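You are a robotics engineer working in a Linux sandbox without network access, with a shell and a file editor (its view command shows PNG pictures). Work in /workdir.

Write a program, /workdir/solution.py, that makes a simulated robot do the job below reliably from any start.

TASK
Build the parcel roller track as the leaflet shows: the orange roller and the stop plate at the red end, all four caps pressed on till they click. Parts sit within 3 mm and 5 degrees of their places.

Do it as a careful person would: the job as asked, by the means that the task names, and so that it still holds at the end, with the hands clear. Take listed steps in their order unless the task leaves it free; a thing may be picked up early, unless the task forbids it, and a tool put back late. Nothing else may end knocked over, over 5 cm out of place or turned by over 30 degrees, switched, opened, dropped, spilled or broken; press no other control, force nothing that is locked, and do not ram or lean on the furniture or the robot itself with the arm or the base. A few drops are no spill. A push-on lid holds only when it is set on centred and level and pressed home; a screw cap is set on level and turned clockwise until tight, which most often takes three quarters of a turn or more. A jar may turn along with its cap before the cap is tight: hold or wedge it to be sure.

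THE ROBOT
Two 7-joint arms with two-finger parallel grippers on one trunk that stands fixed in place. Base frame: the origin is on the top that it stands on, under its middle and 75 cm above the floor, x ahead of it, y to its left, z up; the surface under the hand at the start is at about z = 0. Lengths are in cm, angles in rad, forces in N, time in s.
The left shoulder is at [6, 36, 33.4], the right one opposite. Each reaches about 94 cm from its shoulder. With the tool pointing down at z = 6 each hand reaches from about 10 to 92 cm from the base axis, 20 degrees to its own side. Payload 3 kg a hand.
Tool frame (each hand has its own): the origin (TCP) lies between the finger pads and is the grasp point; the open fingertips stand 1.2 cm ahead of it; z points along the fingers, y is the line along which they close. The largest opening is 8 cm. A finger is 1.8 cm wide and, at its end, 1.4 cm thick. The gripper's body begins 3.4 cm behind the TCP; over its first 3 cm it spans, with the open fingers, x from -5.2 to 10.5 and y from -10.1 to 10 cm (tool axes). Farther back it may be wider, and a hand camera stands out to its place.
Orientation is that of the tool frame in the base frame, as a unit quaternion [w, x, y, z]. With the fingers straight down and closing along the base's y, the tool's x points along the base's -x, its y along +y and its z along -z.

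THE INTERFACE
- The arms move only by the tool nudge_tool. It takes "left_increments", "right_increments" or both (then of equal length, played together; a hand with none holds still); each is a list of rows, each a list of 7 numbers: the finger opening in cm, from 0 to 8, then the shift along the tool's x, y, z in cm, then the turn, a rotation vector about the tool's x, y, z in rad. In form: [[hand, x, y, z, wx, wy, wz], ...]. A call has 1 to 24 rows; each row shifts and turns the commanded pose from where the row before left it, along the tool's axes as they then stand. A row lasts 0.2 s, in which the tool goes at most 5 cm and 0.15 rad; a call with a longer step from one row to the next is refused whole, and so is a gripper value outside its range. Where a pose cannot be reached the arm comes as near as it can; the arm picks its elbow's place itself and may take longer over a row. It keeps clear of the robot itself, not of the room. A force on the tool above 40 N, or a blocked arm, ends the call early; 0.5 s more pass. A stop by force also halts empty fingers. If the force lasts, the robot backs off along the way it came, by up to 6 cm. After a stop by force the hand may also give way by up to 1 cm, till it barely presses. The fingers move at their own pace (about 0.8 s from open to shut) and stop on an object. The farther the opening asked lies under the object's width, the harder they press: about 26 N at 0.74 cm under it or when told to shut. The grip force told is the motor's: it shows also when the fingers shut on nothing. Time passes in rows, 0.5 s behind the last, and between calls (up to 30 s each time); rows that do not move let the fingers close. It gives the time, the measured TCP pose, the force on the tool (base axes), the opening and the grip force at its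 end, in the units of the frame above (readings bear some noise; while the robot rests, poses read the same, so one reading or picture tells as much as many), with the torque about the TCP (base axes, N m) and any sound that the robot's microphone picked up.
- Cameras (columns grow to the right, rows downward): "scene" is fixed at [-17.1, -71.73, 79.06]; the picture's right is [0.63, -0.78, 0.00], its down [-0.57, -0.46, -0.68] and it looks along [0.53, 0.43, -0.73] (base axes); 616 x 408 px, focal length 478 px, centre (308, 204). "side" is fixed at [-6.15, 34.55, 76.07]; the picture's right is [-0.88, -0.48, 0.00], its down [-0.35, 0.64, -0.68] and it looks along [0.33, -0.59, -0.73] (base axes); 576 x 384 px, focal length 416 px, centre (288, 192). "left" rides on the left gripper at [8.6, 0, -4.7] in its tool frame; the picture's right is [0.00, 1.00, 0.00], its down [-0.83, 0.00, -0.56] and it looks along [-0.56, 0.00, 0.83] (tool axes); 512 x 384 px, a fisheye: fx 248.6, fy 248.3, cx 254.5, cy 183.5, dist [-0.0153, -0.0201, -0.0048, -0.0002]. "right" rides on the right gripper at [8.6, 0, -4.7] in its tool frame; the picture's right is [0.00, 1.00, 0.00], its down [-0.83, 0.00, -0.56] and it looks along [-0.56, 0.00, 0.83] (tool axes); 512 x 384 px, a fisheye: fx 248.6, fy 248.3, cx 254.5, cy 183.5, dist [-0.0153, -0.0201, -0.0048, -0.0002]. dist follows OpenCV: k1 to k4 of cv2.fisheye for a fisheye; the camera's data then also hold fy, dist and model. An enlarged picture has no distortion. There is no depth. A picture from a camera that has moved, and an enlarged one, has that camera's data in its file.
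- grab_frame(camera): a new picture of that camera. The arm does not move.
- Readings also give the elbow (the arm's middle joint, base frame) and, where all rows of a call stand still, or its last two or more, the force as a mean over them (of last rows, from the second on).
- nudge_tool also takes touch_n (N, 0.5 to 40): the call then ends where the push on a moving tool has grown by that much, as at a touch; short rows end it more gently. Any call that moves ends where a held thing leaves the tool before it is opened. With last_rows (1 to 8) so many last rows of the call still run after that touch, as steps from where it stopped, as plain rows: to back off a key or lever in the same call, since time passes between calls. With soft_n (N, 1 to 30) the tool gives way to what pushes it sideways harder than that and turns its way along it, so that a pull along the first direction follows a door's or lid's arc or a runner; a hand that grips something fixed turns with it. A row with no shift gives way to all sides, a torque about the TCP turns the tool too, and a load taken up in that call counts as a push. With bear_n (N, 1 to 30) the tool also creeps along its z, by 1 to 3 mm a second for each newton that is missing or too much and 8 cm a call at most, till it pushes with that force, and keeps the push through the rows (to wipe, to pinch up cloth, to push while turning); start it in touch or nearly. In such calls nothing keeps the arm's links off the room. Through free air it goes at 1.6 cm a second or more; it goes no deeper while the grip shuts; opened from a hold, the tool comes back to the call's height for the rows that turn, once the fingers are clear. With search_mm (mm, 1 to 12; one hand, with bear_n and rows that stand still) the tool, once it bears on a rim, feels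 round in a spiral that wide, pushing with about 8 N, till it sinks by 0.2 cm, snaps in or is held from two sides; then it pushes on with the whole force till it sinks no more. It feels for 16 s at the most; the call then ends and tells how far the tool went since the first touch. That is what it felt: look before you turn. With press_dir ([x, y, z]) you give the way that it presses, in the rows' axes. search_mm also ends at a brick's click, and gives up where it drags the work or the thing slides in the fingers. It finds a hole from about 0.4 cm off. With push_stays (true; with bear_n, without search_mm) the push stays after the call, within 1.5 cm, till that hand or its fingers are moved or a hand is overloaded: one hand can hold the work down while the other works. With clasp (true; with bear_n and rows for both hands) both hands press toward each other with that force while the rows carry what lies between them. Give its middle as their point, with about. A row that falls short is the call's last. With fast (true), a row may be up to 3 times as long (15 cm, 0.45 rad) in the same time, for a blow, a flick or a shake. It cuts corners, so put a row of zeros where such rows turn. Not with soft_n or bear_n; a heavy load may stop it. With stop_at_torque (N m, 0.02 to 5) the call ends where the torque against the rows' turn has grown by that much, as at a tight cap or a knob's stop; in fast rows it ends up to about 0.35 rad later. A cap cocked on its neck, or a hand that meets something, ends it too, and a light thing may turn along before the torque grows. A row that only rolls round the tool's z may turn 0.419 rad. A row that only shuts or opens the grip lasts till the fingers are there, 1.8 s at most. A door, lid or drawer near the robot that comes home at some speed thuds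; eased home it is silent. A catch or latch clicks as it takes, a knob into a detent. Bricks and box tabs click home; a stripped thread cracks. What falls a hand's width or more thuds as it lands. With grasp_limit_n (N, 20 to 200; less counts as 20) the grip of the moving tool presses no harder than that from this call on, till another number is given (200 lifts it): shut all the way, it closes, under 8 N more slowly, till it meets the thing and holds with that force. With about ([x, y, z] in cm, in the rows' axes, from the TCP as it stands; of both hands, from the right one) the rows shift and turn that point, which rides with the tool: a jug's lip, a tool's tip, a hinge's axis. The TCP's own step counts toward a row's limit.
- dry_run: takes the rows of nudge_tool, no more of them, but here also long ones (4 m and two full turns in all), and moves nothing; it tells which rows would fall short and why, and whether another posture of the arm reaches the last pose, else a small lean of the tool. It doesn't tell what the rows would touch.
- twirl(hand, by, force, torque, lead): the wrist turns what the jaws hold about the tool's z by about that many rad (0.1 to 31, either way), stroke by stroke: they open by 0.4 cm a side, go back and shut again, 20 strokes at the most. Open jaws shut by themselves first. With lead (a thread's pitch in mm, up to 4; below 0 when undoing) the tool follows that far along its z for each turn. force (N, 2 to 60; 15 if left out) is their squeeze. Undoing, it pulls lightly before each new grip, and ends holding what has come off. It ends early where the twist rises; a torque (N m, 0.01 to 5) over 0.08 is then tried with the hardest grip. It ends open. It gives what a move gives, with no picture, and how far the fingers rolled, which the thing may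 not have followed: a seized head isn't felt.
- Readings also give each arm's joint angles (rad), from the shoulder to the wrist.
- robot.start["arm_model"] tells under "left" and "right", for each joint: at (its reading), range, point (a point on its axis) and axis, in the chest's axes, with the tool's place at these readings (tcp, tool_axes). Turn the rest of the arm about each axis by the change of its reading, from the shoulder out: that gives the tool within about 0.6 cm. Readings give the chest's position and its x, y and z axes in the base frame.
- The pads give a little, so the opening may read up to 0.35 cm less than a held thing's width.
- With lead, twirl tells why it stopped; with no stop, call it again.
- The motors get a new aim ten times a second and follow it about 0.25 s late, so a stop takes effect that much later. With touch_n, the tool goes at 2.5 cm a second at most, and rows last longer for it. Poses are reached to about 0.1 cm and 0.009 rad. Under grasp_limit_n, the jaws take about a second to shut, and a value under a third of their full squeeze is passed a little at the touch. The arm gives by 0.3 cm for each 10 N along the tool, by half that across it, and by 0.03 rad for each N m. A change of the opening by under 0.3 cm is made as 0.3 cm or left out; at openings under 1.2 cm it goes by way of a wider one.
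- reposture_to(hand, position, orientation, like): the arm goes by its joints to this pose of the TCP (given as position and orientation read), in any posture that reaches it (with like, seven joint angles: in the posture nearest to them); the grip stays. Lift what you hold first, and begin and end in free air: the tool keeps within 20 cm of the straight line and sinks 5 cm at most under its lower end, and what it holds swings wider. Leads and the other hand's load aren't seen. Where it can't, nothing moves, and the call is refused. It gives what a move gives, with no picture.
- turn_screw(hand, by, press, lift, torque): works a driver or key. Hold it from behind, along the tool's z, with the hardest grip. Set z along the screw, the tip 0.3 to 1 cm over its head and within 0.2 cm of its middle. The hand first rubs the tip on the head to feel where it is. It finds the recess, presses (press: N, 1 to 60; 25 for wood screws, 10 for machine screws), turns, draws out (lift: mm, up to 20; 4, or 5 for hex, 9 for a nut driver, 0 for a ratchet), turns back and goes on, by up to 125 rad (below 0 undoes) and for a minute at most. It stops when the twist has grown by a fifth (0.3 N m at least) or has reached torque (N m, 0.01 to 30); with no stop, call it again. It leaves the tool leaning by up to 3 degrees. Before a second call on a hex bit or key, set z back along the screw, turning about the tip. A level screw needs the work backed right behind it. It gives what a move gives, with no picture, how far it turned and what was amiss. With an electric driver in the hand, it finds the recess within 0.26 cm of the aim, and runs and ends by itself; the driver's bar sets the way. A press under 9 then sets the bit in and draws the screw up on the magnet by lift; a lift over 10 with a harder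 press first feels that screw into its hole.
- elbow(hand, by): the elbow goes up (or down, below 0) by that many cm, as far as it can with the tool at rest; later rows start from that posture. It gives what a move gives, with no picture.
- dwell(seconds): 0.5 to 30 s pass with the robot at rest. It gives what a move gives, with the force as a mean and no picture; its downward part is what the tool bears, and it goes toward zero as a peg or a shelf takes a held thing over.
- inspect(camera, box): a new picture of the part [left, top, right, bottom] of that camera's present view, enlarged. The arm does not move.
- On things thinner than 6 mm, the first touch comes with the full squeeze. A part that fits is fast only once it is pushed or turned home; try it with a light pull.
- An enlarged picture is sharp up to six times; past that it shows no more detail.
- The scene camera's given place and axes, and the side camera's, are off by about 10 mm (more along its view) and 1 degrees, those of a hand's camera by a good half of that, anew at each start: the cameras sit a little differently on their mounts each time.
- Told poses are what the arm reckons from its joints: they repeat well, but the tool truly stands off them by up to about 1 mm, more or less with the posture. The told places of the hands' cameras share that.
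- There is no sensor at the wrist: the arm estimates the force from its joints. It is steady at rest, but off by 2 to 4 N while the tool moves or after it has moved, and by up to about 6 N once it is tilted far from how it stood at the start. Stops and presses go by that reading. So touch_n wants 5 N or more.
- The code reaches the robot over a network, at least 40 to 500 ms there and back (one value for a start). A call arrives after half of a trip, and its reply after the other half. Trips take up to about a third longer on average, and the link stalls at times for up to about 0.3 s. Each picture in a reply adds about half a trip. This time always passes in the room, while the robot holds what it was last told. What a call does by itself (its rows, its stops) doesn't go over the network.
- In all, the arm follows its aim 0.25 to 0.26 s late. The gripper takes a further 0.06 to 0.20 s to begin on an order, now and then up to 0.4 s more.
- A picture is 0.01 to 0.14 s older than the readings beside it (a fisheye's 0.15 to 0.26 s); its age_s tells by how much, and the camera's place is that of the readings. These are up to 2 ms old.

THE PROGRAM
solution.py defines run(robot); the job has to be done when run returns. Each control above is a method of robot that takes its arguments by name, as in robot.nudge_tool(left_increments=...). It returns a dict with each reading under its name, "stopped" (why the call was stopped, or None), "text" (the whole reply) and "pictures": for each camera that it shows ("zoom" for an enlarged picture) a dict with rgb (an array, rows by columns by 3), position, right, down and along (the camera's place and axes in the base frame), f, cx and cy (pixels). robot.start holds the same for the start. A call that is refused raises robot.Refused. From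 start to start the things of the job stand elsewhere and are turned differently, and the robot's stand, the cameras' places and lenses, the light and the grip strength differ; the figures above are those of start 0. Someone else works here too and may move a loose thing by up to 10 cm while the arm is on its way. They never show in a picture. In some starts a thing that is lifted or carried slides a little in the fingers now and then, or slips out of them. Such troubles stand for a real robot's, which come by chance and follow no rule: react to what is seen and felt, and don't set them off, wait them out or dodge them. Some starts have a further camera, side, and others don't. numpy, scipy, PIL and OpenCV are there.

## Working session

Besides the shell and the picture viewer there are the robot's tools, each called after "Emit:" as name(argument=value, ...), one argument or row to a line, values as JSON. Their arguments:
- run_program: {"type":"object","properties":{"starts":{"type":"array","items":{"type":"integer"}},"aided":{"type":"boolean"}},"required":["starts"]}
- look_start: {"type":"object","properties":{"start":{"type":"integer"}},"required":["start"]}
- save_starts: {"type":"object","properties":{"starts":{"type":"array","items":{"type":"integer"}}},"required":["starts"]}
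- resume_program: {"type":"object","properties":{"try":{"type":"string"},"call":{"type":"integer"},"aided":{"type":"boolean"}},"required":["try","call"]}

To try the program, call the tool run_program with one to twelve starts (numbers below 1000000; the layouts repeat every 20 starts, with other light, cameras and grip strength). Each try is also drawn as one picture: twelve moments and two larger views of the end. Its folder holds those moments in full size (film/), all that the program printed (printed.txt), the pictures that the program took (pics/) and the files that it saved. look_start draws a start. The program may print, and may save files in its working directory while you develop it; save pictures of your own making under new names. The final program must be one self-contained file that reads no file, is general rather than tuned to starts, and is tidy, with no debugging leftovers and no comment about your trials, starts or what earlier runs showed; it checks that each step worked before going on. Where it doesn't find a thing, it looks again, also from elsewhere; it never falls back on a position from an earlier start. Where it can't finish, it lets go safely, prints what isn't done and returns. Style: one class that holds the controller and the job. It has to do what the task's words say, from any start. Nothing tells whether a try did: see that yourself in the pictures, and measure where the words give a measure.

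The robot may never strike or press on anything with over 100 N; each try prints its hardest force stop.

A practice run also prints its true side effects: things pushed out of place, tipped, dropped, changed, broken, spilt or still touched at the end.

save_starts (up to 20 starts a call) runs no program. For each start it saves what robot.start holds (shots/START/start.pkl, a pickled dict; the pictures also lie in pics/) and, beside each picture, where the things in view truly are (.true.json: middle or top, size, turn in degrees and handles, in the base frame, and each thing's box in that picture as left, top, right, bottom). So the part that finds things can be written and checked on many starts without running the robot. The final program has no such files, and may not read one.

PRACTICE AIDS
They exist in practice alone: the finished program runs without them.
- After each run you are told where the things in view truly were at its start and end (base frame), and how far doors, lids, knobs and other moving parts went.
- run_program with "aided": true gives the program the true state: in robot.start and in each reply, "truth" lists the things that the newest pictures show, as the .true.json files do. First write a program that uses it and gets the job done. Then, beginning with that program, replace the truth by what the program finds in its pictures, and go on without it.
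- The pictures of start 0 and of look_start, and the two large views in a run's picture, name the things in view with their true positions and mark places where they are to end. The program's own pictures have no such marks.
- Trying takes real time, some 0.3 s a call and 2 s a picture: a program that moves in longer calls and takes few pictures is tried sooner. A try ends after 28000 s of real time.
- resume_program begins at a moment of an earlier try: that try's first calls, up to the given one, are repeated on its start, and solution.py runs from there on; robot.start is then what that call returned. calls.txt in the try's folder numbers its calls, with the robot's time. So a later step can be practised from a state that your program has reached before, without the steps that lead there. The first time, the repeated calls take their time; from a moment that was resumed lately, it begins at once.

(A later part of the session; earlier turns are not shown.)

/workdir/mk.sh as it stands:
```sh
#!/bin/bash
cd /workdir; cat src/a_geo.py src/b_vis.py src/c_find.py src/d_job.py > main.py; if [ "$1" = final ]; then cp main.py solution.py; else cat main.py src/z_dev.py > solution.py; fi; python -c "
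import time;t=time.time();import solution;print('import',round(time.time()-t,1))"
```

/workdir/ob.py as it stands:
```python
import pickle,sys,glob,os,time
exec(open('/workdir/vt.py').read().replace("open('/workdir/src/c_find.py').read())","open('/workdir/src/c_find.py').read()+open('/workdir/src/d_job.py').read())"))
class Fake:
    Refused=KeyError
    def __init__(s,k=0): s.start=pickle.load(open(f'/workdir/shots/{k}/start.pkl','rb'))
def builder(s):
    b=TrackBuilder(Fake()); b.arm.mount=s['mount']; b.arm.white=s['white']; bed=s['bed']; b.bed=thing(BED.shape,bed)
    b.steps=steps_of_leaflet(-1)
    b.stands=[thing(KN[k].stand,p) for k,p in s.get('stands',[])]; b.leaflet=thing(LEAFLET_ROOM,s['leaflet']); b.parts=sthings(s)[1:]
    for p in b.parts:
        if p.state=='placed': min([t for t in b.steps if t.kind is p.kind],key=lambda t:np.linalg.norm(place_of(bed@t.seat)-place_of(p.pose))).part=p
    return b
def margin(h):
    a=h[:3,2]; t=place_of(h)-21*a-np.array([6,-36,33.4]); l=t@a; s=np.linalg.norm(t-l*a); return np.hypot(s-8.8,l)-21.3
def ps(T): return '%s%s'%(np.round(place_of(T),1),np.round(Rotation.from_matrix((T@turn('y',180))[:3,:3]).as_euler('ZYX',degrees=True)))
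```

```bash
cd /workdir && sed -n 366,386p runs/047_start74/log.txt | cut -c1-260; echo; for s in 57 67 68 69 70 71 72 73 74 75 76 77; do echo "$s: snaps $(grep -c 'heard: snap' runs/047_start$s/log.txt) other: $(grep -o 'heard: [a-z ,;]*' runs/047_start$s/log.txt | sed 's/ stopped.*//' | grep -v 'heard: snap$' | sort | uniq -c | tr '\n' ' ')"; done; grep -h '^press_from_above' runs/047_start*/log.txt
```

```text
  #628 817s R[35.06 -9.75 2.48][90 54 0] F[1 -2 1] op1.91 J[0.4 0.7 0.6 2.1 -0.8 1.5 -0.0] 
  #629 819s R[35.06 -9.77 4.96][90 54 0] F[2 -2 -2] op1.91 J[0.4 0.7 0.6 2.1 -0.8 1.5 -0.0] 
pick True   
  #631 824s R[19.73 -37.64 10.92][-10 54 -0] F[2 -1 -2] op1.91 J[-0.4 -0.0 0.2 2.9 0.0 1.2 0.0] 
locate_held 0.88/72 0.89/74 0.89/74 cap[19.49 -37.46 9.87] y-10.1 t0.6 slid[-0.03 0.13 0.02][0.0 0.5 -0.0] 
locate_track 0.69/170 0.67/156 0.81/248 [23.69 -23.89 1.38] y-90.0 t0.2 
  #636 828s R[18.12 -37.45 9.88][-10 54 0] F[3 -1 -1] op1.91 J[-0.4 -0.0 0.2 3.0 0.0 1.1 0.0] 
  #637 830s R[18.08 -37.43 8.84][-10 53 -0] F[1 -1 -1] op1.91 J[-0.4 0.0 0.2 3.0 0.0 1.1 0.0] 
put_on_pin True h0.51 [] 
  #638 831s R[18.08 -37.43 8.84][-10 53 -0] F[1 -1 -1] op2.42 J[-0.4 0.0 0.2 3.0 0.0 1.1 0.0] 
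  #639 833s R[18.04 -37.42 13.78][-10 53 -0] F[1 -0 -3] op2.42 J[-0.4 -0.2 0.2 3.0 0.1 1.3 -0.0] 
  #640 834s R[18.04 -37.43 13.78][-10 53 -0] F[1 -0 -3] op0.00 J[-0.4 -0.2 0.2 3.0 0.1 1.3 -0.0] 
  #641 835s R[18.28 -37.39 13.06][-10 53 -0] F[1 -0 -0] op0.00 J[-0.4 -0.2 0.2 3.0 0.1 1.3 -0.0] 
  #642 839s R[18.26 -37.53 9.68][-10 53 -0] F[2 -1 2] op0.00 J[-0.4 -0.0 0.2 2.9 0.0 1.1 0.0] heard: snap stopped in row 18 (right hand): TOUCH
  #643 841s R[18.36 -37.54 9.67][-10 54 -0] F[1 -1 17] op0.00 J[-0.4 0.0 0.2 2.9 0.0 1.1 0.0] 
  #644 842s R[18.26 -37.44 13.24][-10 54 -0] F[2 -1 -3] op0.00 J[-0.4 -0.2 0.2 3.0 0.1 1.3 -0.0] 
press_from_above h0.11 ['snap'] 
  #648 845s R[19.46 -30.66 15.32][-10 54 -0] F[1 -2 -1] op0.00 J[-0.2 -0.2 0.3 2.9 0.3 1.4 0.1] 
seated True 1.00/57 1.00/58 cap[17.86 -37.28 7.27] y-10.0 t0.2 
workable_plan right cap[34.85 -15.43 1.45] y-0.1 t0.0 cost 2.3 take[34.99 -15.40 2.31][10 30 0] put[17.78 -10.31 8.09][90 30 0] hold[0.15 0.00 0.86][0 30 0] (7.4s)
  #653 857s R[34.96 -15.35 8.26][10 30 -0] F[-0 -1 1] op3.11 J[0.0 0.2 0.5 2.5 0.1 0.9 0.3] 

57: snaps 4 other: 
67: snaps 4 other: 
68: snaps 4 other: 
69: snaps 4 other: 
70: snaps 4 other: 
71: snaps 4 other: 
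72: snaps 4 other: 
73: snaps 4 other: 
74: snaps 4 other: 
75: snaps 4 other: 
76: snaps 4 other: 
77: snaps 4 other: 
press_from_above h0.01 ['snap'] 
press_from_above h0.02 ['snap'] 
press_from_above h0.04 ['snap'] 
press_from_above h0.01 ['snap'] 
press_from_above h-0.03 ['snap'] 
press_from_above h0.02 ['snap'] 
press_from_above h0.02 ['snap'] 
press_from_above h-0.06 ['snap'] 
press_from_above h0.11 ['snap'] 
press_from_above h0.02 ['snap'] 
press_from_above h0.06 ['snap'] 
press_from_above h0.03 ['snap'] 
press_from_above h-0.01 ['snap'] 
```

```bash
cd /workdir && ./mk.sh final && cp solution.py old/final_048.py && python - <<'E'
import ast,re,collections
src=open('solution.py').read(); tree=ast.parse(src)
words=collections.Counter(re.findall(r'[A-Za-z_]\w*',src))
defs=set()
for n in ast.walk(tree):
    if isinstance(n,(ast.FunctionDef,ast.ClassDef)): defs.add(n.name)
    elif isinstance(n,ast.alias): defs.add(n.asname or n.name)
    elif isinstance(n,ast.Name) and isinstance(n.ctx,ast.Store): defs.add(n.id)
    elif isinstance(n,ast.Attribute) and isinstance(n.ctx,ast.Store): defs.add(n.attr)
    elif isinstance(n,ast.arg): defs.add(n.arg)
print('used once:',sorted(d for d in defs if words[d]<2))
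for f in ast.walk(tree):
    if isinstance(f,ast.FunctionDef):
        st={n.id for n in ast.walk(f) if isinstance(n,ast.Name) and isinstance(n.ctx,ast.Store)}|{a.arg for a in f.args.args}
        ld={n.id for n in ast.walk(f) if isinstance(n,ast.Name) and isinstance(n.ctx,ast.Load)}
        u=st-ld-{'_','self'}
        if u: print(f.name,u)
print('classes',[n.name for n in ast.walk(tree) if isinstance(n,ast.ClassDef)],'max line',max(map(len,src.splitlines())))
E
grep -n -E 'open\(|pickle|truth|print\(|TODO|debug|trial run|start [0-9]' solution.py
```

```text
import 0.8
used once: ['__init__']
classes ['TrackBuilder'] max line 110
2150:                print(f"{step.kind.name}: {trouble}")
2167:            print("Stopped:", trouble)
2173:            print("The track is built.")
2175:            print("Not done:", ", ".join(step.kind.name for step in self.open_steps()) or "all steps")
```

Emit:
run_program(
  starts=[78,79,80,81,82,83,84,85,86,107,110,114],
)

```text
start 78: the program ran to its end; ended at 788 s after 571 calls; force stops 0; side effects: none; picture: runs/048_start78/film.png
truly, at the start (base frame, cm): slotted rail middle [29.8, -4.0, 2.0], turned 0.0 degrees; yellow guide bar middle [32.4, 7.4, 1.7], turned -174.0 degrees; slotted rail middle [29.8, 1.2, 2.0], turned 0.0 degrees; yellow guide bar middle [29.8, 11.6, 1.7], turned 0.0 degrees; blue roller middle [22.4, -45.6, 2.1], turned -90.0 degrees; blue roller middle [22.4, -58.6, 2.1], turned -90.0 degrees; blue roller middle [37.2, -45.6, 2.1], turned -90.0 degrees; blue roller middle [37.2, -52.1, 2.1], turned -90.0 degrees; orange brake roller middle [22.4, -52.1, 2.1], turned -90.0 degrees; red stop plate middle [40.3, -13.5, 3.9], turned 0.0 degrees; green ramp middle [39.2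, -33.0, 2.2], turned 0.0 degrees; push cap middle [34.8, -10.0, 1.5], turned -90.0 degrees; push cap middle [34.8, -15.5, 1.5], turned -90.0 degrees; push cap middle [34.8, -32.5, 1.5], turned -90.0 degrees; push cap middle [34.1, -40.1, 1.5], turned 41.0 degrees; track leaflet middle [55.2, -24.0, 13.3], turned -90.0 degrees
truly, at the end (base frame, cm): slotted rail middle [17.8, -24.1, 2.8], turned -90.0 degrees; yellow guide bar middle [29.5, -24.0, 5.3], turned -90.0 degrees; slotted rail middle [29.5, -24.1, 2.8], turned -90.0 degrees; yellow guide bar middle [17.8, -24.0, 5.3], turned -90.0 degrees; blue roller middle [23.7, -15.5, 3.3], turned -90.0 degrees; blue roller middle [23.7, -24.2, 3.3], turned -90.0 degrees; blue roller middle [23.7, -19.9, 3.3], turned -90.0 degrees; blue roller middle [23.6, -28.4, 3.3], turned -90.0 degrees; orange brake roller middle [23.6, -32.7, 3.3], turned -90.0 degrees; red stop plate middle [23.7, -35.7, 4.5], turned -90.0 degrees; green ramp middle [23.7, -11.4, 3.0], turned -90.0 degrees; push cap middle [17.8, -37.4, 7.3], turned 171.0 degrees; push cap middle [17.8, -10.6, 7.3], turned -10.0 degrees; push cap middle [29.4, -37.4, 7.3], turned -130.0 degrees; push cap middle [29.4, -10.6, 7.3], turned 117.0 degrees; washcloth middle [23.0, -79.8, 2.2], its own corners [[21.9, -84.6, 0.3], [29.1, -75.8, 0.3], [19.6, -77.7, 3.9], [13.7, -86.8, 0.3]], 28% lying open
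truly, parts that move: right drawer of the table slides from 0 (shut) to 310 (open) mm: 0 at the start, 0 to 0 on the way, 0 at the end
The track is built.

start 79: the program ran to its end; ended at 930 s after 560 calls; force stops 0; side effects: none; picture: runs/048_start79/film.png
truly, at the start (base frame, cm): slotted rail middle [29.8, -4.0, 2.0], turned 0.0 degrees; yellow guide bar middle [29.8, 6.4, 1.7], turned 0.0 degrees; slotted rail middle [29.8, 1.2, 2.0], turned 0.0 degrees; yellow guide bar middle [29.8, 11.6, 1.7], turned 0.0 degrees; blue roller middle [22.4, -45.6, 2.1], turned -90.0 degrees; blue roller middle [22.4, -58.6, 2.1], turned -90.0 degrees; blue roller middle [37.2, -45.6, 2.1], turned -90.0 degrees; blue roller middle [37.2, -52.1, 2.1], turned -90.0 degrees; orange brake roller middle [22.4, -52.1, 2.1], turned -90.0 degrees; red stop plate middle [40.3, -13.5, 3.9], turned 0.0 degrees; green ramp middle [39.2, -33.0, 2.2], turned 0.0 degrees; push cap middle [36.7, -12.6, 1.5], turned 138.0 degrees; push cap middle [35.6, -21.3, 1.5], turned -2.0 degrees; push cap middle [34.3, -29.8, 1.5], turned -22.0 degrees; push cap middle [34.2, -39.4, 1.5], turned 128.0 degrees; track leaflet middle [55.2, -24.0, 13.3], turned -90.0 degrees
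truly, at the end (base frame, cm): slotted rail middle [17.8, -24.1, 2.8], turned -90.0 degrees; yellow guide bar middle [17.9, -24.0, 5.3], turned 90.0 degrees; slotted rail middle [29.5, -24.1, 2.8], turned -90.0 degrees; yellow guide bar middle [29.5, -24.1, 5.3], turned -90.0 degrees; blue roller middle [23.6, -15.5, 3.3], turned -90.0 degrees; blue roller middle [23.7, -24.1, 3.3], turned -90.0 degrees; blue roller middle [23.7, -19.8, 3.3], turned -90.0 degrees; blue roller middle [23.7, -28.3, 3.3], turned -90.0 degrees; orange brake roller middle [23.7, -32.7, 3.3], turned -90.0 degrees; red stop plate middle [23.6, -35.7, 4.5], turned -90.0 degrees; green ramp middle [23.7, -11.4, 3.0], turned -90.0 degrees; push cap middle [17.8, -10.6, 7.3], turned -172.0 degrees; push cap middle [29.4, -37.4, 7.3], turned -22.0 degrees; push cap middle [29.4, -10.6, 7.3], turned 57.0 degrees; push cap middle [17.8, -37.4, 7.3], turned 158.0 degrees; washcloth middle [23.0, -79.8, 2.2], its own corners [[21.9, -84.6, 0.3], [29.1, -75.8, 0.3], [19.6, -77.7, 3.9], [13.7, -86.8, 0.3]], 28% lying open
The track is built.

start 80: the program ran to its end; ended at 829 s after 588 calls; force stops 0; side effects: none; picture: runs/048_start80/film.png
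truly, at the start (base frame, cm): slotted rail middle [29.8, -4.0, 2.0], turned 0.0 degrees; yellow guide bar middle [29.8, 6.4, 1.7], turned 0.0 degrees; slotted rail middle [29.8, 1.2, 2.0], turned 0.0 degrees; yellow guide bar middle [29.8, 11.6, 1.7], turned 0.0 degrees; blue roller middle [22.4, -45.6, 2.1], turned -90.0 degrees; blue roller middle [22.4, -58.6, 2.1], turned -90.0 degrees; blue roller middle [37.2, -45.6, 2.1], turned -90.0 degrees; blue roller middle [37.2, -52.1, 2.1], turned -90.0 degrees; orange brake roller middle [22.4, -52.1, 2.1], turned -90.0 degrees; red stop plate middle [40.3, -13.5, 3.9], turned 0.0 degrees; green ramp middle [39.2, -33.0, 2.2], turned 0.0 degrees; push cap middle [34.8, -10.0, 1.5], turned -90.0 degrees; push cap middle [36.8, -21.0, 1.5], turned 55.0 degrees; push cap middle [34.8, -32.5, 1.5], turned -90.0 degrees; push cap middle [33.6, -35.8, 1.5], turned 94.0 degrees; track leaflet middle [55.2, -24.0, 13.3], turned -90.0 degrees
truly, at the end (base frame, cm): slotted rail middle [17.7, -23.9, 2.8], turned -90.0 degrees; yellow guide bar middle [17.8, -24.0, 5.3], turned 90.0 degrees; slotted rail middle [29.5, -24.0, 2.8], turned -90.0 degrees; yellow guide bar middle [29.4, -24.0, 5.3], turned -90.0 degrees; blue roller middle [23.6, -15.3, 3.3], turned -90.0 degrees; blue roller middle [23.7, -19.7, 3.3], turned -90.0 degrees; blue roller middle [23.6, -24.0, 3.3], turned -90.0 degrees; blue roller middle [23.6, -28.3, 3.3], turned -90.0 degrees; orange brake roller middle [23.7, -32.6, 3.3], turned -90.0 degrees; red stop plate middle [23.6, -35.6, 4.5], turned -90.0 degrees; green ramp middle [23.6, -11.3, 3.0], turned -90.0 degrees; push cap middle [17.8, -37.4, 7.3], turned -176.0 degrees; push cap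 middle [17.8, -10.6, 7.3], turned 115.0 degrees; push cap middle [29.4, -37.4, 7.3], turned -150.0 degrees; push cap middle [29.4, -10.6, 7.3], turned 179.0 degrees; washcloth middle [23.0, -79.8, 2.2], its own corners [[21.9, -84.6, 0.3], [29.1, -75.8, 0.3], [19.6, -77.7, 3.9], [13.7, -86.8, 0.3]], 28% lying open
The track is built.

start 81: the program ran to its end; ended at 1005 s after 638 calls; force stops 0; side effects: none; picture: runs/048_start81/film.png
truly, at the start (base frame, cm): slotted rail middle [29.8, -4.0, 2.0], turned 0.0 degrees; yellow guide bar middle [29.8, 6.4, 1.7], turned 0.0 degrees; slotted rail middle [29.8, 1.2, 2.0], turned 0.0 degrees; yellow guide bar middle [36.4, 11.9, 1.7], turned 1.0 degrees; blue roller middle [22.4, -45.6, 2.1], turned -90.0 degrees; blue roller middle [22.4, -58.6, 2.1], turned -90.0 degrees; blue roller middle [37.2, -45.6, 2.1], turned -90.0 degrees; blue roller middle [37.2, -52.1, 2.1], turned -90.0 degrees; orange brake roller middle [22.4, -52.1, 2.1], turned -90.0 degrees; red stop plate middle [40.3, -13.5, 3.9], turned 0.0 degrees; green ramp middle [39.2, -33.0, 2.2], turned 0.0 degrees; push cap middle [34.4, -7.0, 1.5], turned -178.0 degrees; push cap middle [36.8, -18.1, 1.5], turned 14.0 degrees; push cap middle [34.8, -32.5, 1.5], turned -90.0 degrees; push cap middle [34.8, -38.0, 1.5], turned -90.0 degrees; track leaflet middle [55.2, -24.0, 13.3], turned -90.0 degrees
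truly, at the end (base frame, cm): slotted rail middle [17.8, -24.1, 2.8], turned -90.0 degrees; yellow guide bar middle [29.5, -24.0, 5.3], turned -90.0 degrees; slotted rail middle [29.5, -24.1, 2.8], turned -90.0 degrees; yellow guide bar middle [17.7, -24.0, 5.3], turned 90.0 degrees; blue roller middle [23.7, -15.5, 3.3], turned -90.0 degrees; blue roller middle [23.6, -19.8, 3.3], turned -90.0 degrees; blue roller middle [23.6, -24.1, 3.3], turned -90.0 degrees; blue roller middle [23.6, -28.4, 3.3], turned -90.0 degrees; orange brake roller middle [23.7, -32.7, 3.3], turned -90.0 degrees; red stop plate middle [23.7, -35.6, 4.5], turned -90.0 degrees; green ramp middle [23.6, -11.4, 3.0], turned -90.0 degrees; push cap middle [17.8, -37.4, 7.3], turned 102.0 degrees; push cap middle [17.8, -10.6, 7.3], turned 74.0 degrees; push cap middle [29.4, -37.4, 7.3], turned -123.0 degrees; push cap middle [29.4, -10.6, 7.3], turned 0.0 degrees; washcloth middle [23.0, -79.8, 2.2], its own corners [[21.9, -84.6, 0.3], [29.1, -75.8, 0.3], [19.6, -77.7, 3.9], [13.7, -86.8, 0.3]], 28% lying open
ramp: the part is no longer where it was
The track is built.

start 82: the program ran to its end; ended at 764 s after 578 calls; force stops 0; side effects: none; picture: runs/048_start82/film.png
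truly, at the start (base frame, cm): slotted rail middle [29.8, -4.0, 2.0], turned 0.0 degrees; yellow guide bar middle [29.8, 6.4, 1.7], turned 0.0 degrees; slotted rail middle [29.8, 1.2, 2.0], turned 0.0 degrees; yellow guide bar middle [29.8, 11.6, 1.7], turned 0.0 degrees; blue roller middle [22.4, -45.6, 2.1], turned -90.0 degrees; blue roller middle [22.4, -58.6, 2.1], turned -90.0 degrees; blue roller middle [37.2, -45.6, 2.1], turned -90.0 degrees; blue roller middle [37.2, -52.1, 2.1], turned -90.0 degrees; orange brake roller middle [22.4, -52.1, 2.1], turned -90.0 degrees; red stop plate middle [40.3, -13.5, 3.9], turned 0.0 degrees; green ramp middle [39.2, -33.0, 2.2], turned 0.0 degrees; push cap middle [36.7, -8.8, 1.5], turned 163.0 degrees; push cap middle [36.8, -15.5, 1.5], turned 1.0 degrees; push cap middle [34.1, -29.8, 1.5], turned 69.0 degrees; push cap middle [34.8, -38.0, 1.5], turned -90.0 degrees; track leaflet middle [55.2, -24.0, 13.3], turned -90.0 degrees
truly, at the end (base frame, cm): slotted rail middle [17.8, -24.1, 2.8], turned -90.0 degrees; yellow guide bar middle [17.8, -24.0, 5.3], turned 90.0 degrees; slotted rail middle [29.5, -24.1, 2.8], turned -90.0 degrees; yellow guide bar middle [29.5, -24.1, 5.3], turned -90.0 degrees; blue roller middle [23.7, -15.5, 3.3], turned -90.0 degrees; blue roller middle [23.7, -19.8, 3.3], turned -90.0 degrees; blue roller middle [23.6, -24.1, 3.3], turned -90.0 degrees; blue roller middle [23.7, -28.4, 3.3], turned -90.0 degrees; orange brake roller middle [23.7, -32.7, 3.3], turned -90.0 degrees; red stop plate middle [23.7, -35.7, 4.5], turned -90.0 degrees; green ramp middle [23.6, -11.4, 3.0], turned -90.0 degrees; push cap middle [17.9, -10.6, 7.3], turned -98.0 degrees; push cap middle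 [29.5, -37.4, 7.3], turned -20.0 degrees; push cap middle [29.5, -10.6, 7.3], turned 149.0 degrees; push cap middle [17.9, -37.4, 7.3], turned -10.0 degrees; washcloth middle [23.0, -79.8, 2.2], its own corners [[21.9, -84.6, 0.3], [29.1, -75.8, 0.3], [19.6, -77.7, 3.9], [13.7, -86.8, 0.3]], 28% lying open
The track is built.

start 83: the program ran to its end; ended at 753 s after 575 calls; force stops 0; side effects: none; picture: runs/048_start83/film.png
truly, at the start (base frame, cm): slotted rail middle [29.8, -4.0, 2.0], turned 0.0 degrees; yellow guide bar middle [29.8, 6.4, 1.7], turned 0.0 degrees; slotted rail middle [29.8, 1.2, 2.0], turned 0.0 degrees; yellow guide bar middle [38.1, 13.0, 1.7], turned 5.0 degrees; blue roller middle [22.4, -45.6, 2.1], turned -90.0 degrees; blue roller middle [22.4, -58.6, 2.1], turned -90.0 degrees; blue roller middle [37.2, -45.6, 2.1], turned -90.0 degrees; blue roller middle [37.2, -52.1, 2.1], turned -90.0 degrees; orange brake roller middle [22.4, -52.1, 2.1], turned -90.0 degrees; red stop plate middle [40.3, -13.5, 3.9], turned 0.0 degrees; green ramp middle [39.2, -33.0, 2.2], turned 0.0 degrees; push cap middle [33.8, -8.0, 1.5], turned 114.0 degrees; push cap middle [34.8, -15.5, 1.5], turned -90.0 degrees; push cap middle [34.8, -32.5, 1.5], turned -90.0 degrees; push cap middle [33.8, -41.0, 1.5], turned -150.0 degrees; track leaflet middle [55.2, -24.0, 13.3], turned -90.0 degrees
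truly, at the end (base frame, cm): slotted rail middle [17.8, -24.0, 2.8], turned -90.0 degrees; yellow guide bar middle [29.5, -24.0, 5.3], turned -90.0 degrees; slotted rail middle [29.5, -24.1, 2.8], turned -90.0 degrees; yellow guide bar middle [17.8, -24.0, 5.3], turned 90.0 degrees; blue roller middle [23.7, -15.5, 3.3], turned -90.0 degrees; blue roller middle [23.8, -24.1, 3.3], turned -90.0 degrees; blue roller middle [23.7, -19.8, 3.3], turned -90.0 degrees; blue roller middle [23.6, -28.4, 3.3], turned -90.0 degrees; orange brake roller middle [23.7, -32.7, 3.3], turned -90.0 degrees; red stop plate middle [23.7, -35.7, 4.5], turned -90.0 degrees; green ramp middle [23.7, -11.4, 3.0], turned -90.0 degrees; push cap middle [17.8, -37.4, 7.3], turned 45.0 degrees; push cap middle [17.8, -10.6, 7.3], turned -11.0 degrees; push cap middle [29.4, -37.4, 7.3], turned -130.0 degrees; push cap middle [29.4, -10.6, 7.3], turned -61.0 degrees; washcloth middle [23.0, -79.8, 2.2], its own corners [[21.9, -84.6, 0.3], [29.1, -75.8, 0.3], [19.6, -77.7, 3.9], [13.7, -86.8, 0.3]], 28% lying open
The track is built.

start 84: the program ran to its end; ended at 819 s after 614 calls; force stops 0; side effects: none; picture: runs/048_start84/film.png
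truly, at the start (base frame, cm): slotted rail middle [25.3, -4.9, 2.0], turned 179.0 degrees; yellow guide bar middle [29.8, 6.4, 1.7], turned 0.0 degrees; slotted rail middle [29.8, 1.2, 2.0], turned 0.0 degrees; yellow guide bar middle [29.8, 11.6, 1.7], turned 0.0 degrees; blue roller middle [22.4, -45.6, 2.1], turned -90.0 degrees; blue roller middle [22.4, -58.6, 2.1], turned -90.0 degrees; blue roller middle [37.2, -45.6, 2.1], turned -90.0 degrees; blue roller middle [37.2, -52.1, 2.1], turned -90.0 degrees; orange brake roller middle [22.4, -52.1, 2.1], turned -90.0 degrees; red stop plate middle [40.3, -13.5, 3.9], turned 0.0 degrees; green ramp middle [39.2, -33.0, 2.2], turned 0.0 degrees; push cap middle [37.1, -12.0, 1.5], turned 77.0 degrees; push cap middle [36.9, -18.0, 1.5], turned 5.0 degrees; push cap middle [34.8, -32.5, 1.5], turned -90.0 degrees; push cap middle [34.8, -38.0, 1.5], turned -90.0 degrees; track leaflet middle [55.2, -24.0, 13.3], turned -90.0 degrees
truly, at the end (base frame, cm): slotted rail middle [29.5, -24.1, 2.8], turned 90.0 degrees; yellow guide bar middle [17.8, -24.0, 5.3], turned 90.0 degrees; slotted rail middle [17.8, -24.0, 2.8], turned 90.0 degrees; yellow guide bar middle [29.5, -24.0, 5.3], turned -90.0 degrees; blue roller middle [23.7, -15.5, 3.3], turned -90.0 degrees; blue roller middle [23.6, -19.8, 3.3], turned -90.0 degrees; blue roller middle [23.7, -24.1, 3.3], turned -90.0 degrees; blue roller middle [23.6, -28.3, 3.3], turned -90.0 degrees; orange brake roller middle [23.6, -32.7, 3.3], turned -90.0 degrees; red stop plate middle [23.6, -35.7, 4.5], turned -90.0 degrees; green ramp middle [23.6, -11.4, 3.0], turned -90.0 degrees; push cap middle [17.8, -10.6, 7.3], turned 125.0 degrees; push cap middle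 [29.4, -10.6, 7.3], turned 65.0 degrees; push cap middle [29.4, -37.4, 7.3], turned -148.0 degrees; push cap middle [17.8, -37.4, 7.3], turned -30.0 degrees; washcloth middle [23.0, -79.8, 2.2], its own corners [[21.9, -84.6, 0.3], [29.1, -75.8, 0.3], [19.6, -77.7, 3.9], [13.7, -86.8, 0.3]], 28% lying open
guide bar: the part is not between the fingers
The track is built.

start 85: the program ran to its end; ended at 772 s after 570 calls; force stops 0; side effects: none; picture: runs/048_start85/film.png
truly, at the start (base frame, cm): slotted rail middle [29.8, -4.0, 2.0], turned 0.0 degrees; yellow guide bar middle [29.8, 6.4, 1.7], turned 0.0 degrees; slotted rail middle [29.8, 1.2, 2.0], turned 0.0 degrees; yellow guide bar middle [39.8, 13.2, 1.7], turned 165.0 degrees; blue roller middle [22.4, -45.6, 2.1], turned -90.0 degrees; blue roller middle [22.4, -58.6, 2.1], turned -90.0 degrees; blue roller middle [37.2, -45.6, 2.1], turned -90.0 degrees; blue roller middle [37.2, -52.1, 2.1], turned -90.0 degrees; orange brake roller middle [22.4, -52.1, 2.1], turned -90.0 degrees; red stop plate middle [40.3, -13.5, 3.9], turned 0.0 degrees; green ramp middle [39.2, -33.0, 2.2], turned 0.0 degrees; push cap middle [34.9, -8.0, 1.5], turned -111.0 degrees; push cap middle [35.8, -22.2, 1.5], turned -65.0 degrees; push cap middle [34.8, -32.5, 1.5], turned -90.0 degrees; push cap middle [34.8, -38.0, 1.5], turned -90.0 degrees; track leaflet middle [55.2, -24.0, 13.3], turned -90.0 degrees
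truly, at the end (base frame, cm): slotted rail middle [17.8, -24.1, 2.8], turned -90.0 degrees; yellow guide bar middle [29.5, -24.1, 5.3], turned -90.0 degrees; slotted rail middle [29.5, -24.1, 2.8], turned -90.0 degrees; yellow guide bar middle [17.8, -24.0, 5.3], turned 90.0 degrees; blue roller middle [23.7, -15.5, 3.3], turned -90.0 degrees; blue roller middle [23.7, -24.0, 3.3], turned -90.0 degrees; blue roller middle [23.7, -19.8, 3.3], turned -90.0 degrees; blue roller middle [23.8, -28.4, 3.3], turned -90.0 degrees; orange brake roller middle [23.7, -32.6, 3.3], turned -90.0 degrees; red stop plate middle [23.6, -35.7, 4.5], turned -90.0 degrees; green ramp middle [23.7, -11.4, 3.0], turned -90.0 degrees; push cap middle [17.8, -37.4, 7.3], turned 149.0 degrees; push cap middle [17.8, -10.6, 7.3], turned 15.0 degrees; push cap middle [29.4, -37.4, 7.3], turned -130.0 degrees; push cap middle [29.4, -10.6, 7.3], turned -5.0 degrees; washcloth middle [23.0, -79.8, 2.2], its own corners [[21.9, -84.6, 0.3], [29.1, -75.8, 0.3], [19.6, -77.7, 3.9], [13.7, -86.8, 0.3]], 28% lying open
The track is built.

start 86: the program ran to its end; ended at 1300 s after 820 calls; force stops 1, the hardest at 98 N; side effects: none; picture: runs/048_start86/film.png
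truly, at the start (base frame, cm): slotted rail middle [29.8, -4.0, 2.0], turned 0.0 degrees; yellow guide bar middle [34.5, 6.7, 1.7], turned 178.0 degrees; slotted rail middle [38.0, 1.1, 2.0], turned -176.0 degrees; yellow guide bar middle [28.7, 15.5, 1.7], turned 12.0 degrees; blue roller middle [22.4, -45.6, 2.1], turned -90.0 degrees; blue roller middle [22.4, -58.6, 2.1], turned -90.0 degrees; blue roller middle [37.2, -45.6, 2.1], turned -90.0 degrees; blue roller middle [37.2, -52.1, 2.1], turned -90.0 degrees; orange brake roller middle [22.4, -52.1, 2.1], turned -90.0 degrees; red stop plate middle [40.3, -13.5, 3.9], turned 0.0 degrees; green ramp middle [39.2, -33.0, 2.2], turned 0.0 degrees; push cap middle [34.8, -10.0, 1.5], turned -90.0 degrees; push cap middle [36.4, -15.9, 1.5], turned -11.0 degrees; push cap middle [34.8, -32.5, 1.5], turned -90.0 degrees; push cap middle [34.8, -38.0, 1.5], turned -90.0 degrees; track leaflet middle [55.2, -24.0, 13.3], turned -90.0 degrees
truly, at the end (base frame, cm): slotted rail middle [17.8, -24.1, 2.8], turned 90.0 degrees; yellow guide bar middle [29.5, -23.9, 5.3], turned 90.0 degrees; slotted rail middle [29.5, -24.0, 2.8], turned 90.0 degrees; yellow guide bar middle [17.8, -24.0, 5.3], turned 90.0 degrees; blue roller middle [23.7, -15.4, 3.3], turned -90.0 degrees; blue roller middle [23.6, -19.7, 3.3], turned -90.0 degrees; blue roller middle [23.7, -24.1, 3.3], turned -90.0 degrees; blue roller middle [23.6, -28.4, 3.3], turned -90.0 degrees; orange brake roller middle [23.6, -32.7, 3.3], turned -90.0 degrees; red stop plate middle [23.6, -35.6, 4.5], turned -90.0 degrees; green ramp middle [23.6, -11.4, 3.0], turned -90.0 degrees; push cap middle [17.8, -37.4, 7.3], turned -177.0 degrees; push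 cap middle [17.8, -10.6, 7.3], turned 78.0 degrees; push cap middle [29.4, -37.4, 7.3], turned -130.0 degrees; push cap middle [29.4, -10.6, 7.3], turned 57.0 degrees; washcloth middle [23.0, -79.8, 2.2], its own corners [[21.9, -84.6, 0.3], [29.1, -75.8, 0.3], [19.6, -77.7, 3.9], [13.7, -86.8, 0.3]], 28% lying open
cap: the part slipped in the fingers
cap: the part could not be lifted
cap: the part is no longer where it was
The track is built.

start 107: the program ran to its end; ended at 957 s after 631 calls; force stops 1, the hardest at 46 N; side effects: none; picture: runs/048_start107/film.png
truly, at the start (base frame, cm): slotted rail middle [29.8, -4.0, 2.0], turned 0.0 degrees; yellow guide bar middle [29.8, 6.4, 1.7], turned 0.0 degrees; slotted rail middle [29.8, 1.2, 2.0], turned 0.0 degrees; yellow guide bar middle [29.8, 11.6, 1.7], turned 0.0 degrees; blue roller middle [22.4, -45.6, 2.1], turned -90.0 degrees; blue roller middle [22.4, -58.6, 2.1], turned -90.0 degrees; blue roller middle [37.2, -45.6, 2.1], turned -90.0 degrees; blue roller middle [37.2, -52.1, 2.1], turned -90.0 degrees; orange brake roller middle [22.4, -52.1, 2.1], turned -90.0 degrees; red stop plate middle [40.3, -13.5, 3.9], turned 0.0 degrees; green ramp middle [41.6, -27.9, 2.2], turned 6.0 degrees; push cap middle [37.5, -9.7, 1.5], turned 93.0 degrees; push cap middle [36.0, -19.3, 1.5], turned -54.0 degrees; push cap middle [34.8, -32.5, 1.5], turned -90.0 degrees; push cap middle [34.8, -38.0, 1.5], turned -90.0 degrees; track leaflet middle [55.2, -24.0, 13.3], turned -90.0 degrees
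truly, at the end (base frame, cm): slotted rail middle [17.7, -24.1, 2.8], turned -90.0 degrees; yellow guide bar middle [17.7, -24.0, 5.3], turned 90.0 degrees; slotted rail middle [29.4, -24.1, 2.8], turned -90.0 degrees; yellow guide bar middle [29.4, -24.0, 5.3], turned -90.0 degrees; blue roller middle [23.6, -15.5, 3.3], turned -90.0 degrees; blue roller middle [23.5, -19.8, 3.3], turned -90.0 degrees; blue roller middle [23.6, -28.3, 3.3], turned -90.0 degrees; blue roller middle [23.7, -24.1, 3.3], turned -90.0 degrees; orange brake roller middle [23.6, -32.7, 3.3], turned -90.0 degrees; red stop plate middle [23.5, -35.7, 4.5], turned -90.0 degrees; green ramp middle [23.5, -11.4, 3.0], turned -90.0 degrees; push cap middle [29.3, -10.6, 7.3], turned 103.0 degrees; push cap middle [17.7, -10.6, 7.3], turned 15.0 degrees; push cap middle [29.4, -37.4, 7.3], turned -121.0 degrees; push cap middle [17.8, -37.4, 7.3], turned -49.0 degrees; washcloth middle [23.0, -79.8, 2.2], its own corners [[21.9, -84.6, 0.3], [29.1, -75.8, 0.3], [19.6, -77.7, 3.9], [13.7, -86.8, 0.3]], 28% lying open
The track is built.

start 110: the program ran to its end; ended at 769 s after 560 calls; force stops 0; side effects: none; picture: runs/048_start110/film.png
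truly, at the start (base frame, cm): slotted rail middle [29.8, -4.0, 2.0], turned 0.0 degrees; yellow guide bar middle [29.8, 6.4, 1.7], turned 0.0 degrees; slotted rail middle [29.8, 1.2, 2.0], turned 0.0 degrees; yellow guide bar middle [29.8, 11.6, 1.7], turned 0.0 degrees; blue roller middle [22.4, -45.6, 2.1], turned -90.0 degrees; blue roller middle [22.4, -58.6, 2.1], turned -90.0 degrees; blue roller middle [37.2, -45.6, 2.1], turned -90.0 degrees; blue roller middle [37.2, -52.1, 2.1], turned -90.0 degrees; orange brake roller middle [22.4, -52.1, 2.1], turned -90.0 degrees; red stop plate middle [40.3, -13.5, 3.9], turned 0.0 degrees; green ramp middle [39.2, -33.0, 2.2], turned 0.0 degrees; push cap middle [34.8, -11.9, 1.5], turned 176.0 degrees; push cap middle [34.8, -15.5, 1.5], turned -90.0 degrees; push cap middle [34.8, -32.5, 1.5], turned -90.0 degrees; push cap middle [34.8, -38.0, 1.5], turned -90.0 degrees; track leaflet middle [55.2, -24.0, 13.3], turned -90.0 degrees
truly, at the end (base frame, cm): slotted rail middle [17.8, -24.0, 2.8], turned -90.0 degrees; yellow guide bar middle [17.8, -24.0, 5.3], turned 90.0 degrees; slotted rail middle [29.5, -24.0, 2.8], turned -90.0 degrees; yellow guide bar middle [29.5, -24.1, 5.3], turned -90.0 degrees; blue roller middle [23.7, -15.5, 3.3], turned -90.0 degrees; blue roller middle [23.6, -19.8, 3.3], turned -90.0 degrees; blue roller middle [23.6, -24.1, 3.3], turned -90.0 degrees; blue roller middle [23.7, -28.4, 3.3], turned -90.0 degrees; orange brake roller middle [23.7, -32.6, 3.3], turned -90.0 degrees; red stop plate middle [23.7, -35.6, 4.5], turned -90.0 degrees; green ramp middle [23.8, -11.4, 3.0], turned -90.0 degrees; push cap middle [17.8, -37.4, 7.3], turned 108.0 degrees; push cap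 middle [17.8, -10.6, 7.3], turned -10.0 degrees; push cap middle [29.4, -37.4, 7.3], turned -129.0 degrees; push cap middle [29.4, -10.6, 7.3], turned -8.0 degrees; washcloth middle [23.0, -79.8, 2.2], its own corners [[21.9, -84.6, 0.3], [29.1, -75.8, 0.3], [19.6, -77.7, 3.9], [13.7, -86.8, 0.3]], 28% lying open
The track is built.

start 114: the program ran to its end; ended at 713 s after 562 calls; force stops 0; side effects: none; picture: runs/048_start114/film.png
truly, at the start (base frame, cm): slotted rail middle [29.8, -4.0, 2.0], turned 0.0 degrees; yellow guide bar middle [29.8, 6.4, 1.7], turned 0.0 degrees; slotted rail middle [29.8, 1.2, 2.0], turned 0.0 degrees; yellow guide bar middle [38.8, 15.0, 1.7], turned 7.0 degrees; blue roller middle [22.4, -45.6, 2.1], turned -90.0 degrees; blue roller middle [22.4, -58.6, 2.1], turned -90.0 degrees; blue roller middle [37.2, -45.6, 2.1], turned -90.0 degrees; blue roller middle [37.2, -52.1, 2.1], turned -90.0 degrees; orange brake roller middle [22.4, -52.1, 2.1], turned -90.0 degrees; red stop plate middle [40.3, -13.5, 3.9], turned 0.0 degrees; green ramp middle [39.2, -33.0, 2.2], turned 0.0 degrees; push cap middle [34.8, -10.0, 1.5], turned -90.0 degrees; push cap middle [34.8, -15.5, 1.5], turned -90.0 degrees; push cap middle [33.7, -30.2, 1.5], turned -171.0 degrees; push cap middle [34.8, -38.0, 1.5], turned -90.0 degrees; track leaflet middle [55.2, -24.0, 13.3], turned -90.0 degrees
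truly, at the end (base frame, cm): slotted rail middle [17.8, -24.1, 2.8], turned -90.0 degrees; yellow guide bar middle [17.8, -24.0, 5.3], turned 90.0 degrees; slotted rail middle [29.5, -24.1, 2.8], turned -90.0 degrees; yellow guide bar middle [29.5, -24.1, 5.3], turned 90.0 degrees; blue roller middle [23.6, -15.5, 3.3], turned -90.0 degrees; blue roller middle [23.6, -19.8, 3.3], turned -90.0 degrees; blue roller middle [23.7, -24.1, 3.3], turned -90.0 degrees; blue roller middle [23.7, -28.4, 3.3], turned -90.0 degrees; orange brake roller middle [23.6, -32.7, 3.3], turned -90.0 degrees; red stop plate middle [23.7, -35.7, 4.5], turned -90.0 degrees; green ramp middle [23.7, -11.4, 3.0], turned -90.0 degrees; push cap middle [17.8, -37.4, 7.3], turned 169.0 degrees; push cap middle [17.8, -10.6, 7.3], turned -11.0 degrees; push cap middle [29.4, -37.4, 7.3], turned 150.0 degrees; push cap middle [29.4, -10.6, 7.3], turned -1.0 degrees; washcloth middle [23.0, -79.8, 2.2], its own corners [[21.9, -84.6, 0.3], [29.1, -75.8, 0.3], [19.6, -77.7, 3.9], [13.7, -86.8, 0.3]], 28% lying open
The track is built.
```

```bash
cd /workdir; ls runs/048_start86 runs/048_start86/film; ls runs/048_start86/pics | wc -l; ls runs/048_start86/pics | tail -120 | grep png | tr '\n' ' '; cat runs/048_start86/printed.txt; grep -v -E '(nudge_tool|dwell|inspect|grab_frame|dry_run)$' runs/048_start86/calls.txt | head -30; echo; grep -v -E '(nudge_tool|dwell|inspect|grab_frame|dry_run)$' runs/048_start107/calls.txt | head; cat mkr.py
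```

```text
runs/048_start86:
calls.txt
film
film.png
pics
printed.txt
solution.py

runs/048_start86/film:
00_0s.png
01_37s.png
02_97s.png
03_141s.png
04_204s.png
05_321s.png
06_441s.png
07_679s.png
08_799s.png
09_936s.png
10_1156s.png
11_1300s.png
370
533_zoom.png 541_zoom.png 542_zoom.png 543_zoom.png 552_zoom.png 556_zoom.png 564_zoom.png 573_zoom.png 574_zoom.png 575_zoom.png 583_zoom.png 587_zoom.png 595_zoom.png 613_right.png 617_right.png 621_right.png 630_zoom.png 635_zoom.png 640_zoom.png 645_zoom.png 661_right.png 665_right.png 669_right.png 677_zoom.png 682_zoom.png 687_zoom.png 693_zoom.png 701_zoom.png 702_zoom.png 713_right.png 717_right.png 721_right.png 730_zoom.png 735_zoom.png 740_zoom.png 746_zoom.png 756_right.png 760_right.png 764_right.png 772_zoom.png 777_zoom.png 782_zoom.png 787_zoom.png 796_zoom.png 797_zoom.png 808_right.png 812_right.png 816_right.png 824_zoom.png 830_zoom.png 835_zoom.png 840_zoom.png 848_zoom.png 849_zoom.png 850_zoom.png 858_zoom.png 862_zoom.png 866_right.png 871_right.png 875_right.png cap: the part slipped in the fingers
cap: the part could not be lifted
cap: the part is no longer where it was
The track is built.
392 572.1 s elbow
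425 622.1 s elbow
430 644.1 s elbow
437 654.5 s elbow
444 664.7 s elbow
479 720.7 s elbow
509 774.2 s elbow
539 825.0 s elbow
557 856.9 s elbow
572 880.8 s elbow
603 937.1 s elbow
618 960.8 s elbow
654 1024.9 s elbow
669 1047.1 s elbow
694 1092.2 s elbow
710 1120.5 s elbow
746 1181.4 s elbow
761 1206.2 s elbow
820 1299.4 s elbow

364 536.8 s elbow
433 639.4 s elbow
467 691.0 s elbow
472 712.8 s elbow
479 722.7 s elbow
486 732.6 s elbow
524 785.9 s elbow
553 835.3 s elbow
581 881.6 s elbow
"""mkr.py RUN CALL : dev build that takes over the state of that run at that call (hands empty or holding)."""
exec(open('/workdir/ob.py').read())
import subprocess
run,call=sys.argv[1],int(sys.argv[2]); S=snaps(run); L=[s for n,s in S.items() if n<=call]; s=L[-1]
C=pickle.load(open(f'runs/{run}/calls.pkl','rb'))
ease=next(o for n,k,o in C if n=='nudge_tool' and not isinstance(o,str) and abs(o['left_position'][1]-66)<1)
arms={d:[(x['mount'].tolist(),[y for y in S.values() if y['side']==d][-1]['offset'].tolist(),list(map(float,x['white'])),list(map(float,ease[d+'_joint angles']))) for x in L if x['side']==d][-1] for d in('left','right')}
left=[x for x in S.values() if x['side']=='left']
st=dict(bed=s['bed'].tolist(),leaflet=s['leaflet'].tolist(),stands=[(k,p.tolist()) for k,p in s['stands']],parts=[(k,p.tolist(),t) for k,p,t in s['parts']],arms=arms,
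  first=[(k,p.tolist()) for k,p,t in next(x for x in S.values() if len(x['parts'])>10)['parts']],fish={d:pickle.load(open('shots/0/start.pkl','rb'))['pictures'][d].keys() and 0 for d in('left','right')})
code='''
ST=%r
def _scenario(b):
    A=np.array; KN={k.name:k for k in KINDS}
    def set_up():
        b.bed=thing(BED.shape,A(ST['bed'])); b.leaflet=thing(LEAFLET_ROOM,A(ST['leaflet'])); b.steps=steps_of_leaflet(-1)
        b.stands=[thing(KN[k].stand,A(p)) for k,p in ST['stands']]
        b.parts=[thing(KN[k].shape,A(p),kind=KN[k]) for k,p in ST['first']]; b.mark_out_spots()
        b.parts=[thing(KN[k].shape,A(p),kind=KN[k],stray=False,state=t) for k,p,t in ST['parts'] if t!='held' and not(t=='loose' and p[2][3]>5)]
        for p in b.parts:
            if p.state=='placed': min([t for t in b.steps if t.kind is p.kind],key=lambda t:np.linalg.norm(place_of(b.bed.pose@t.seat)-place_of(p.pose))).part=p
        for arm in b.arms:
            m,o,w,e=ST['arms'][arm.side]; arm.mount,arm.offset,arm.white,arm.at_ease=A(m),A(o),A(w),e
        b.right.jaws=b.opening; b.in_doubt=True
    b.set_up=set_up; b.build()
_R0=_Robot.__init__
def _init(s,r):
    _R0(s,r); s.start=dict(r.start); s.start['pictures']={d:r.grab_frame(camera=d)['pictures'][d] for d in('left','right')}
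    s.start.setdefault('arm_model',%r)
_Robot.__init__=_init
'''%(st,{d:{'point':[list(map(float,p)) for p in C[0][2]['arm_model'][d]['point']]} for d in('left','right')})
subprocess.run('./mk.sh',shell=True); t=open('solution.py').read().replace('#SCENARIO',code); open('solution.py','w').write(t)
```

View /workdir/runs/048_start86/film.png

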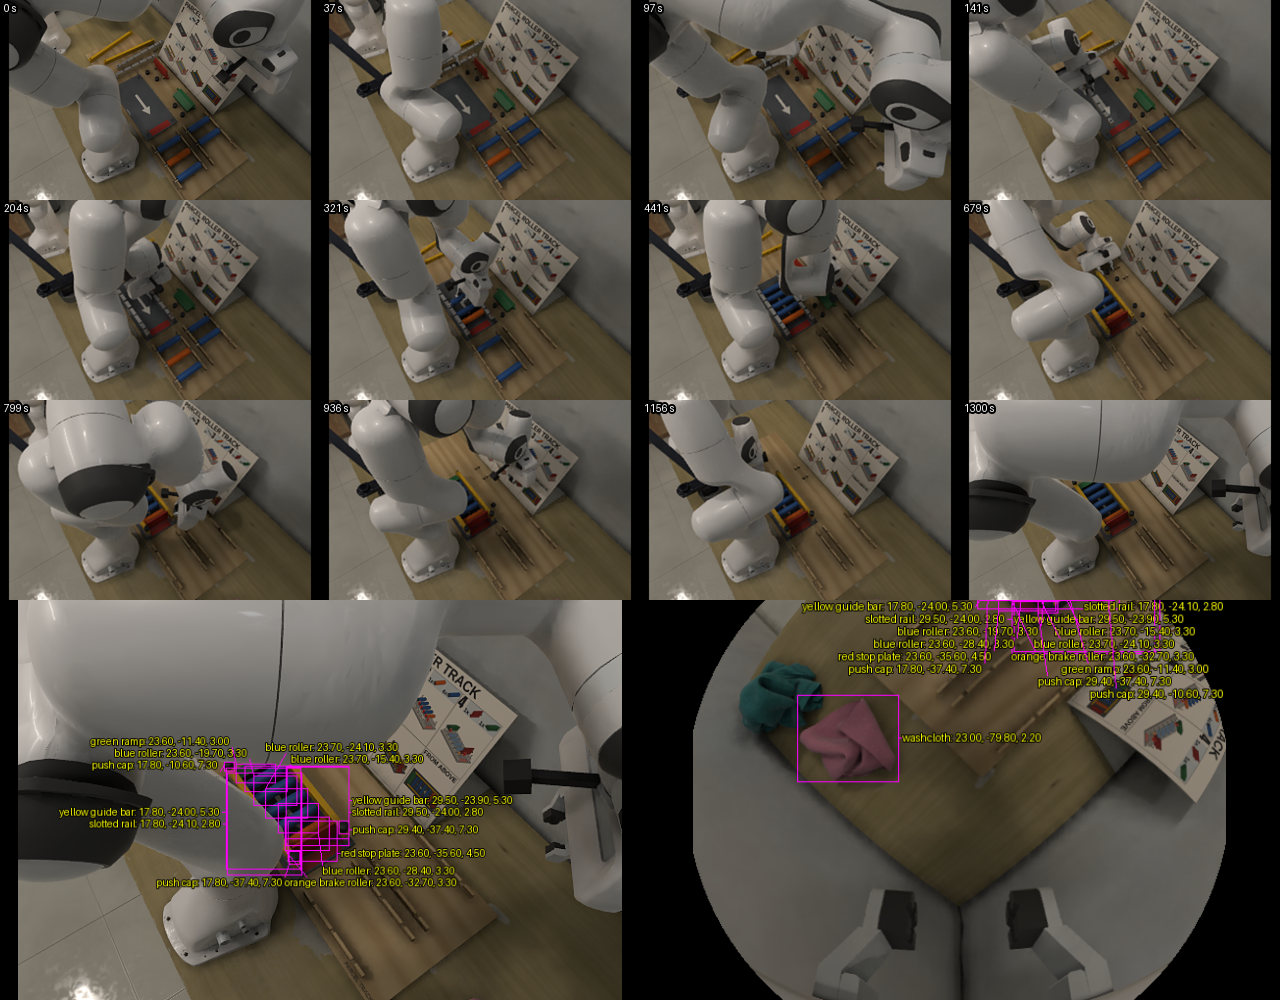

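```bash
cd /workdir && ./mk.sh
```

```text
import 0.8
```

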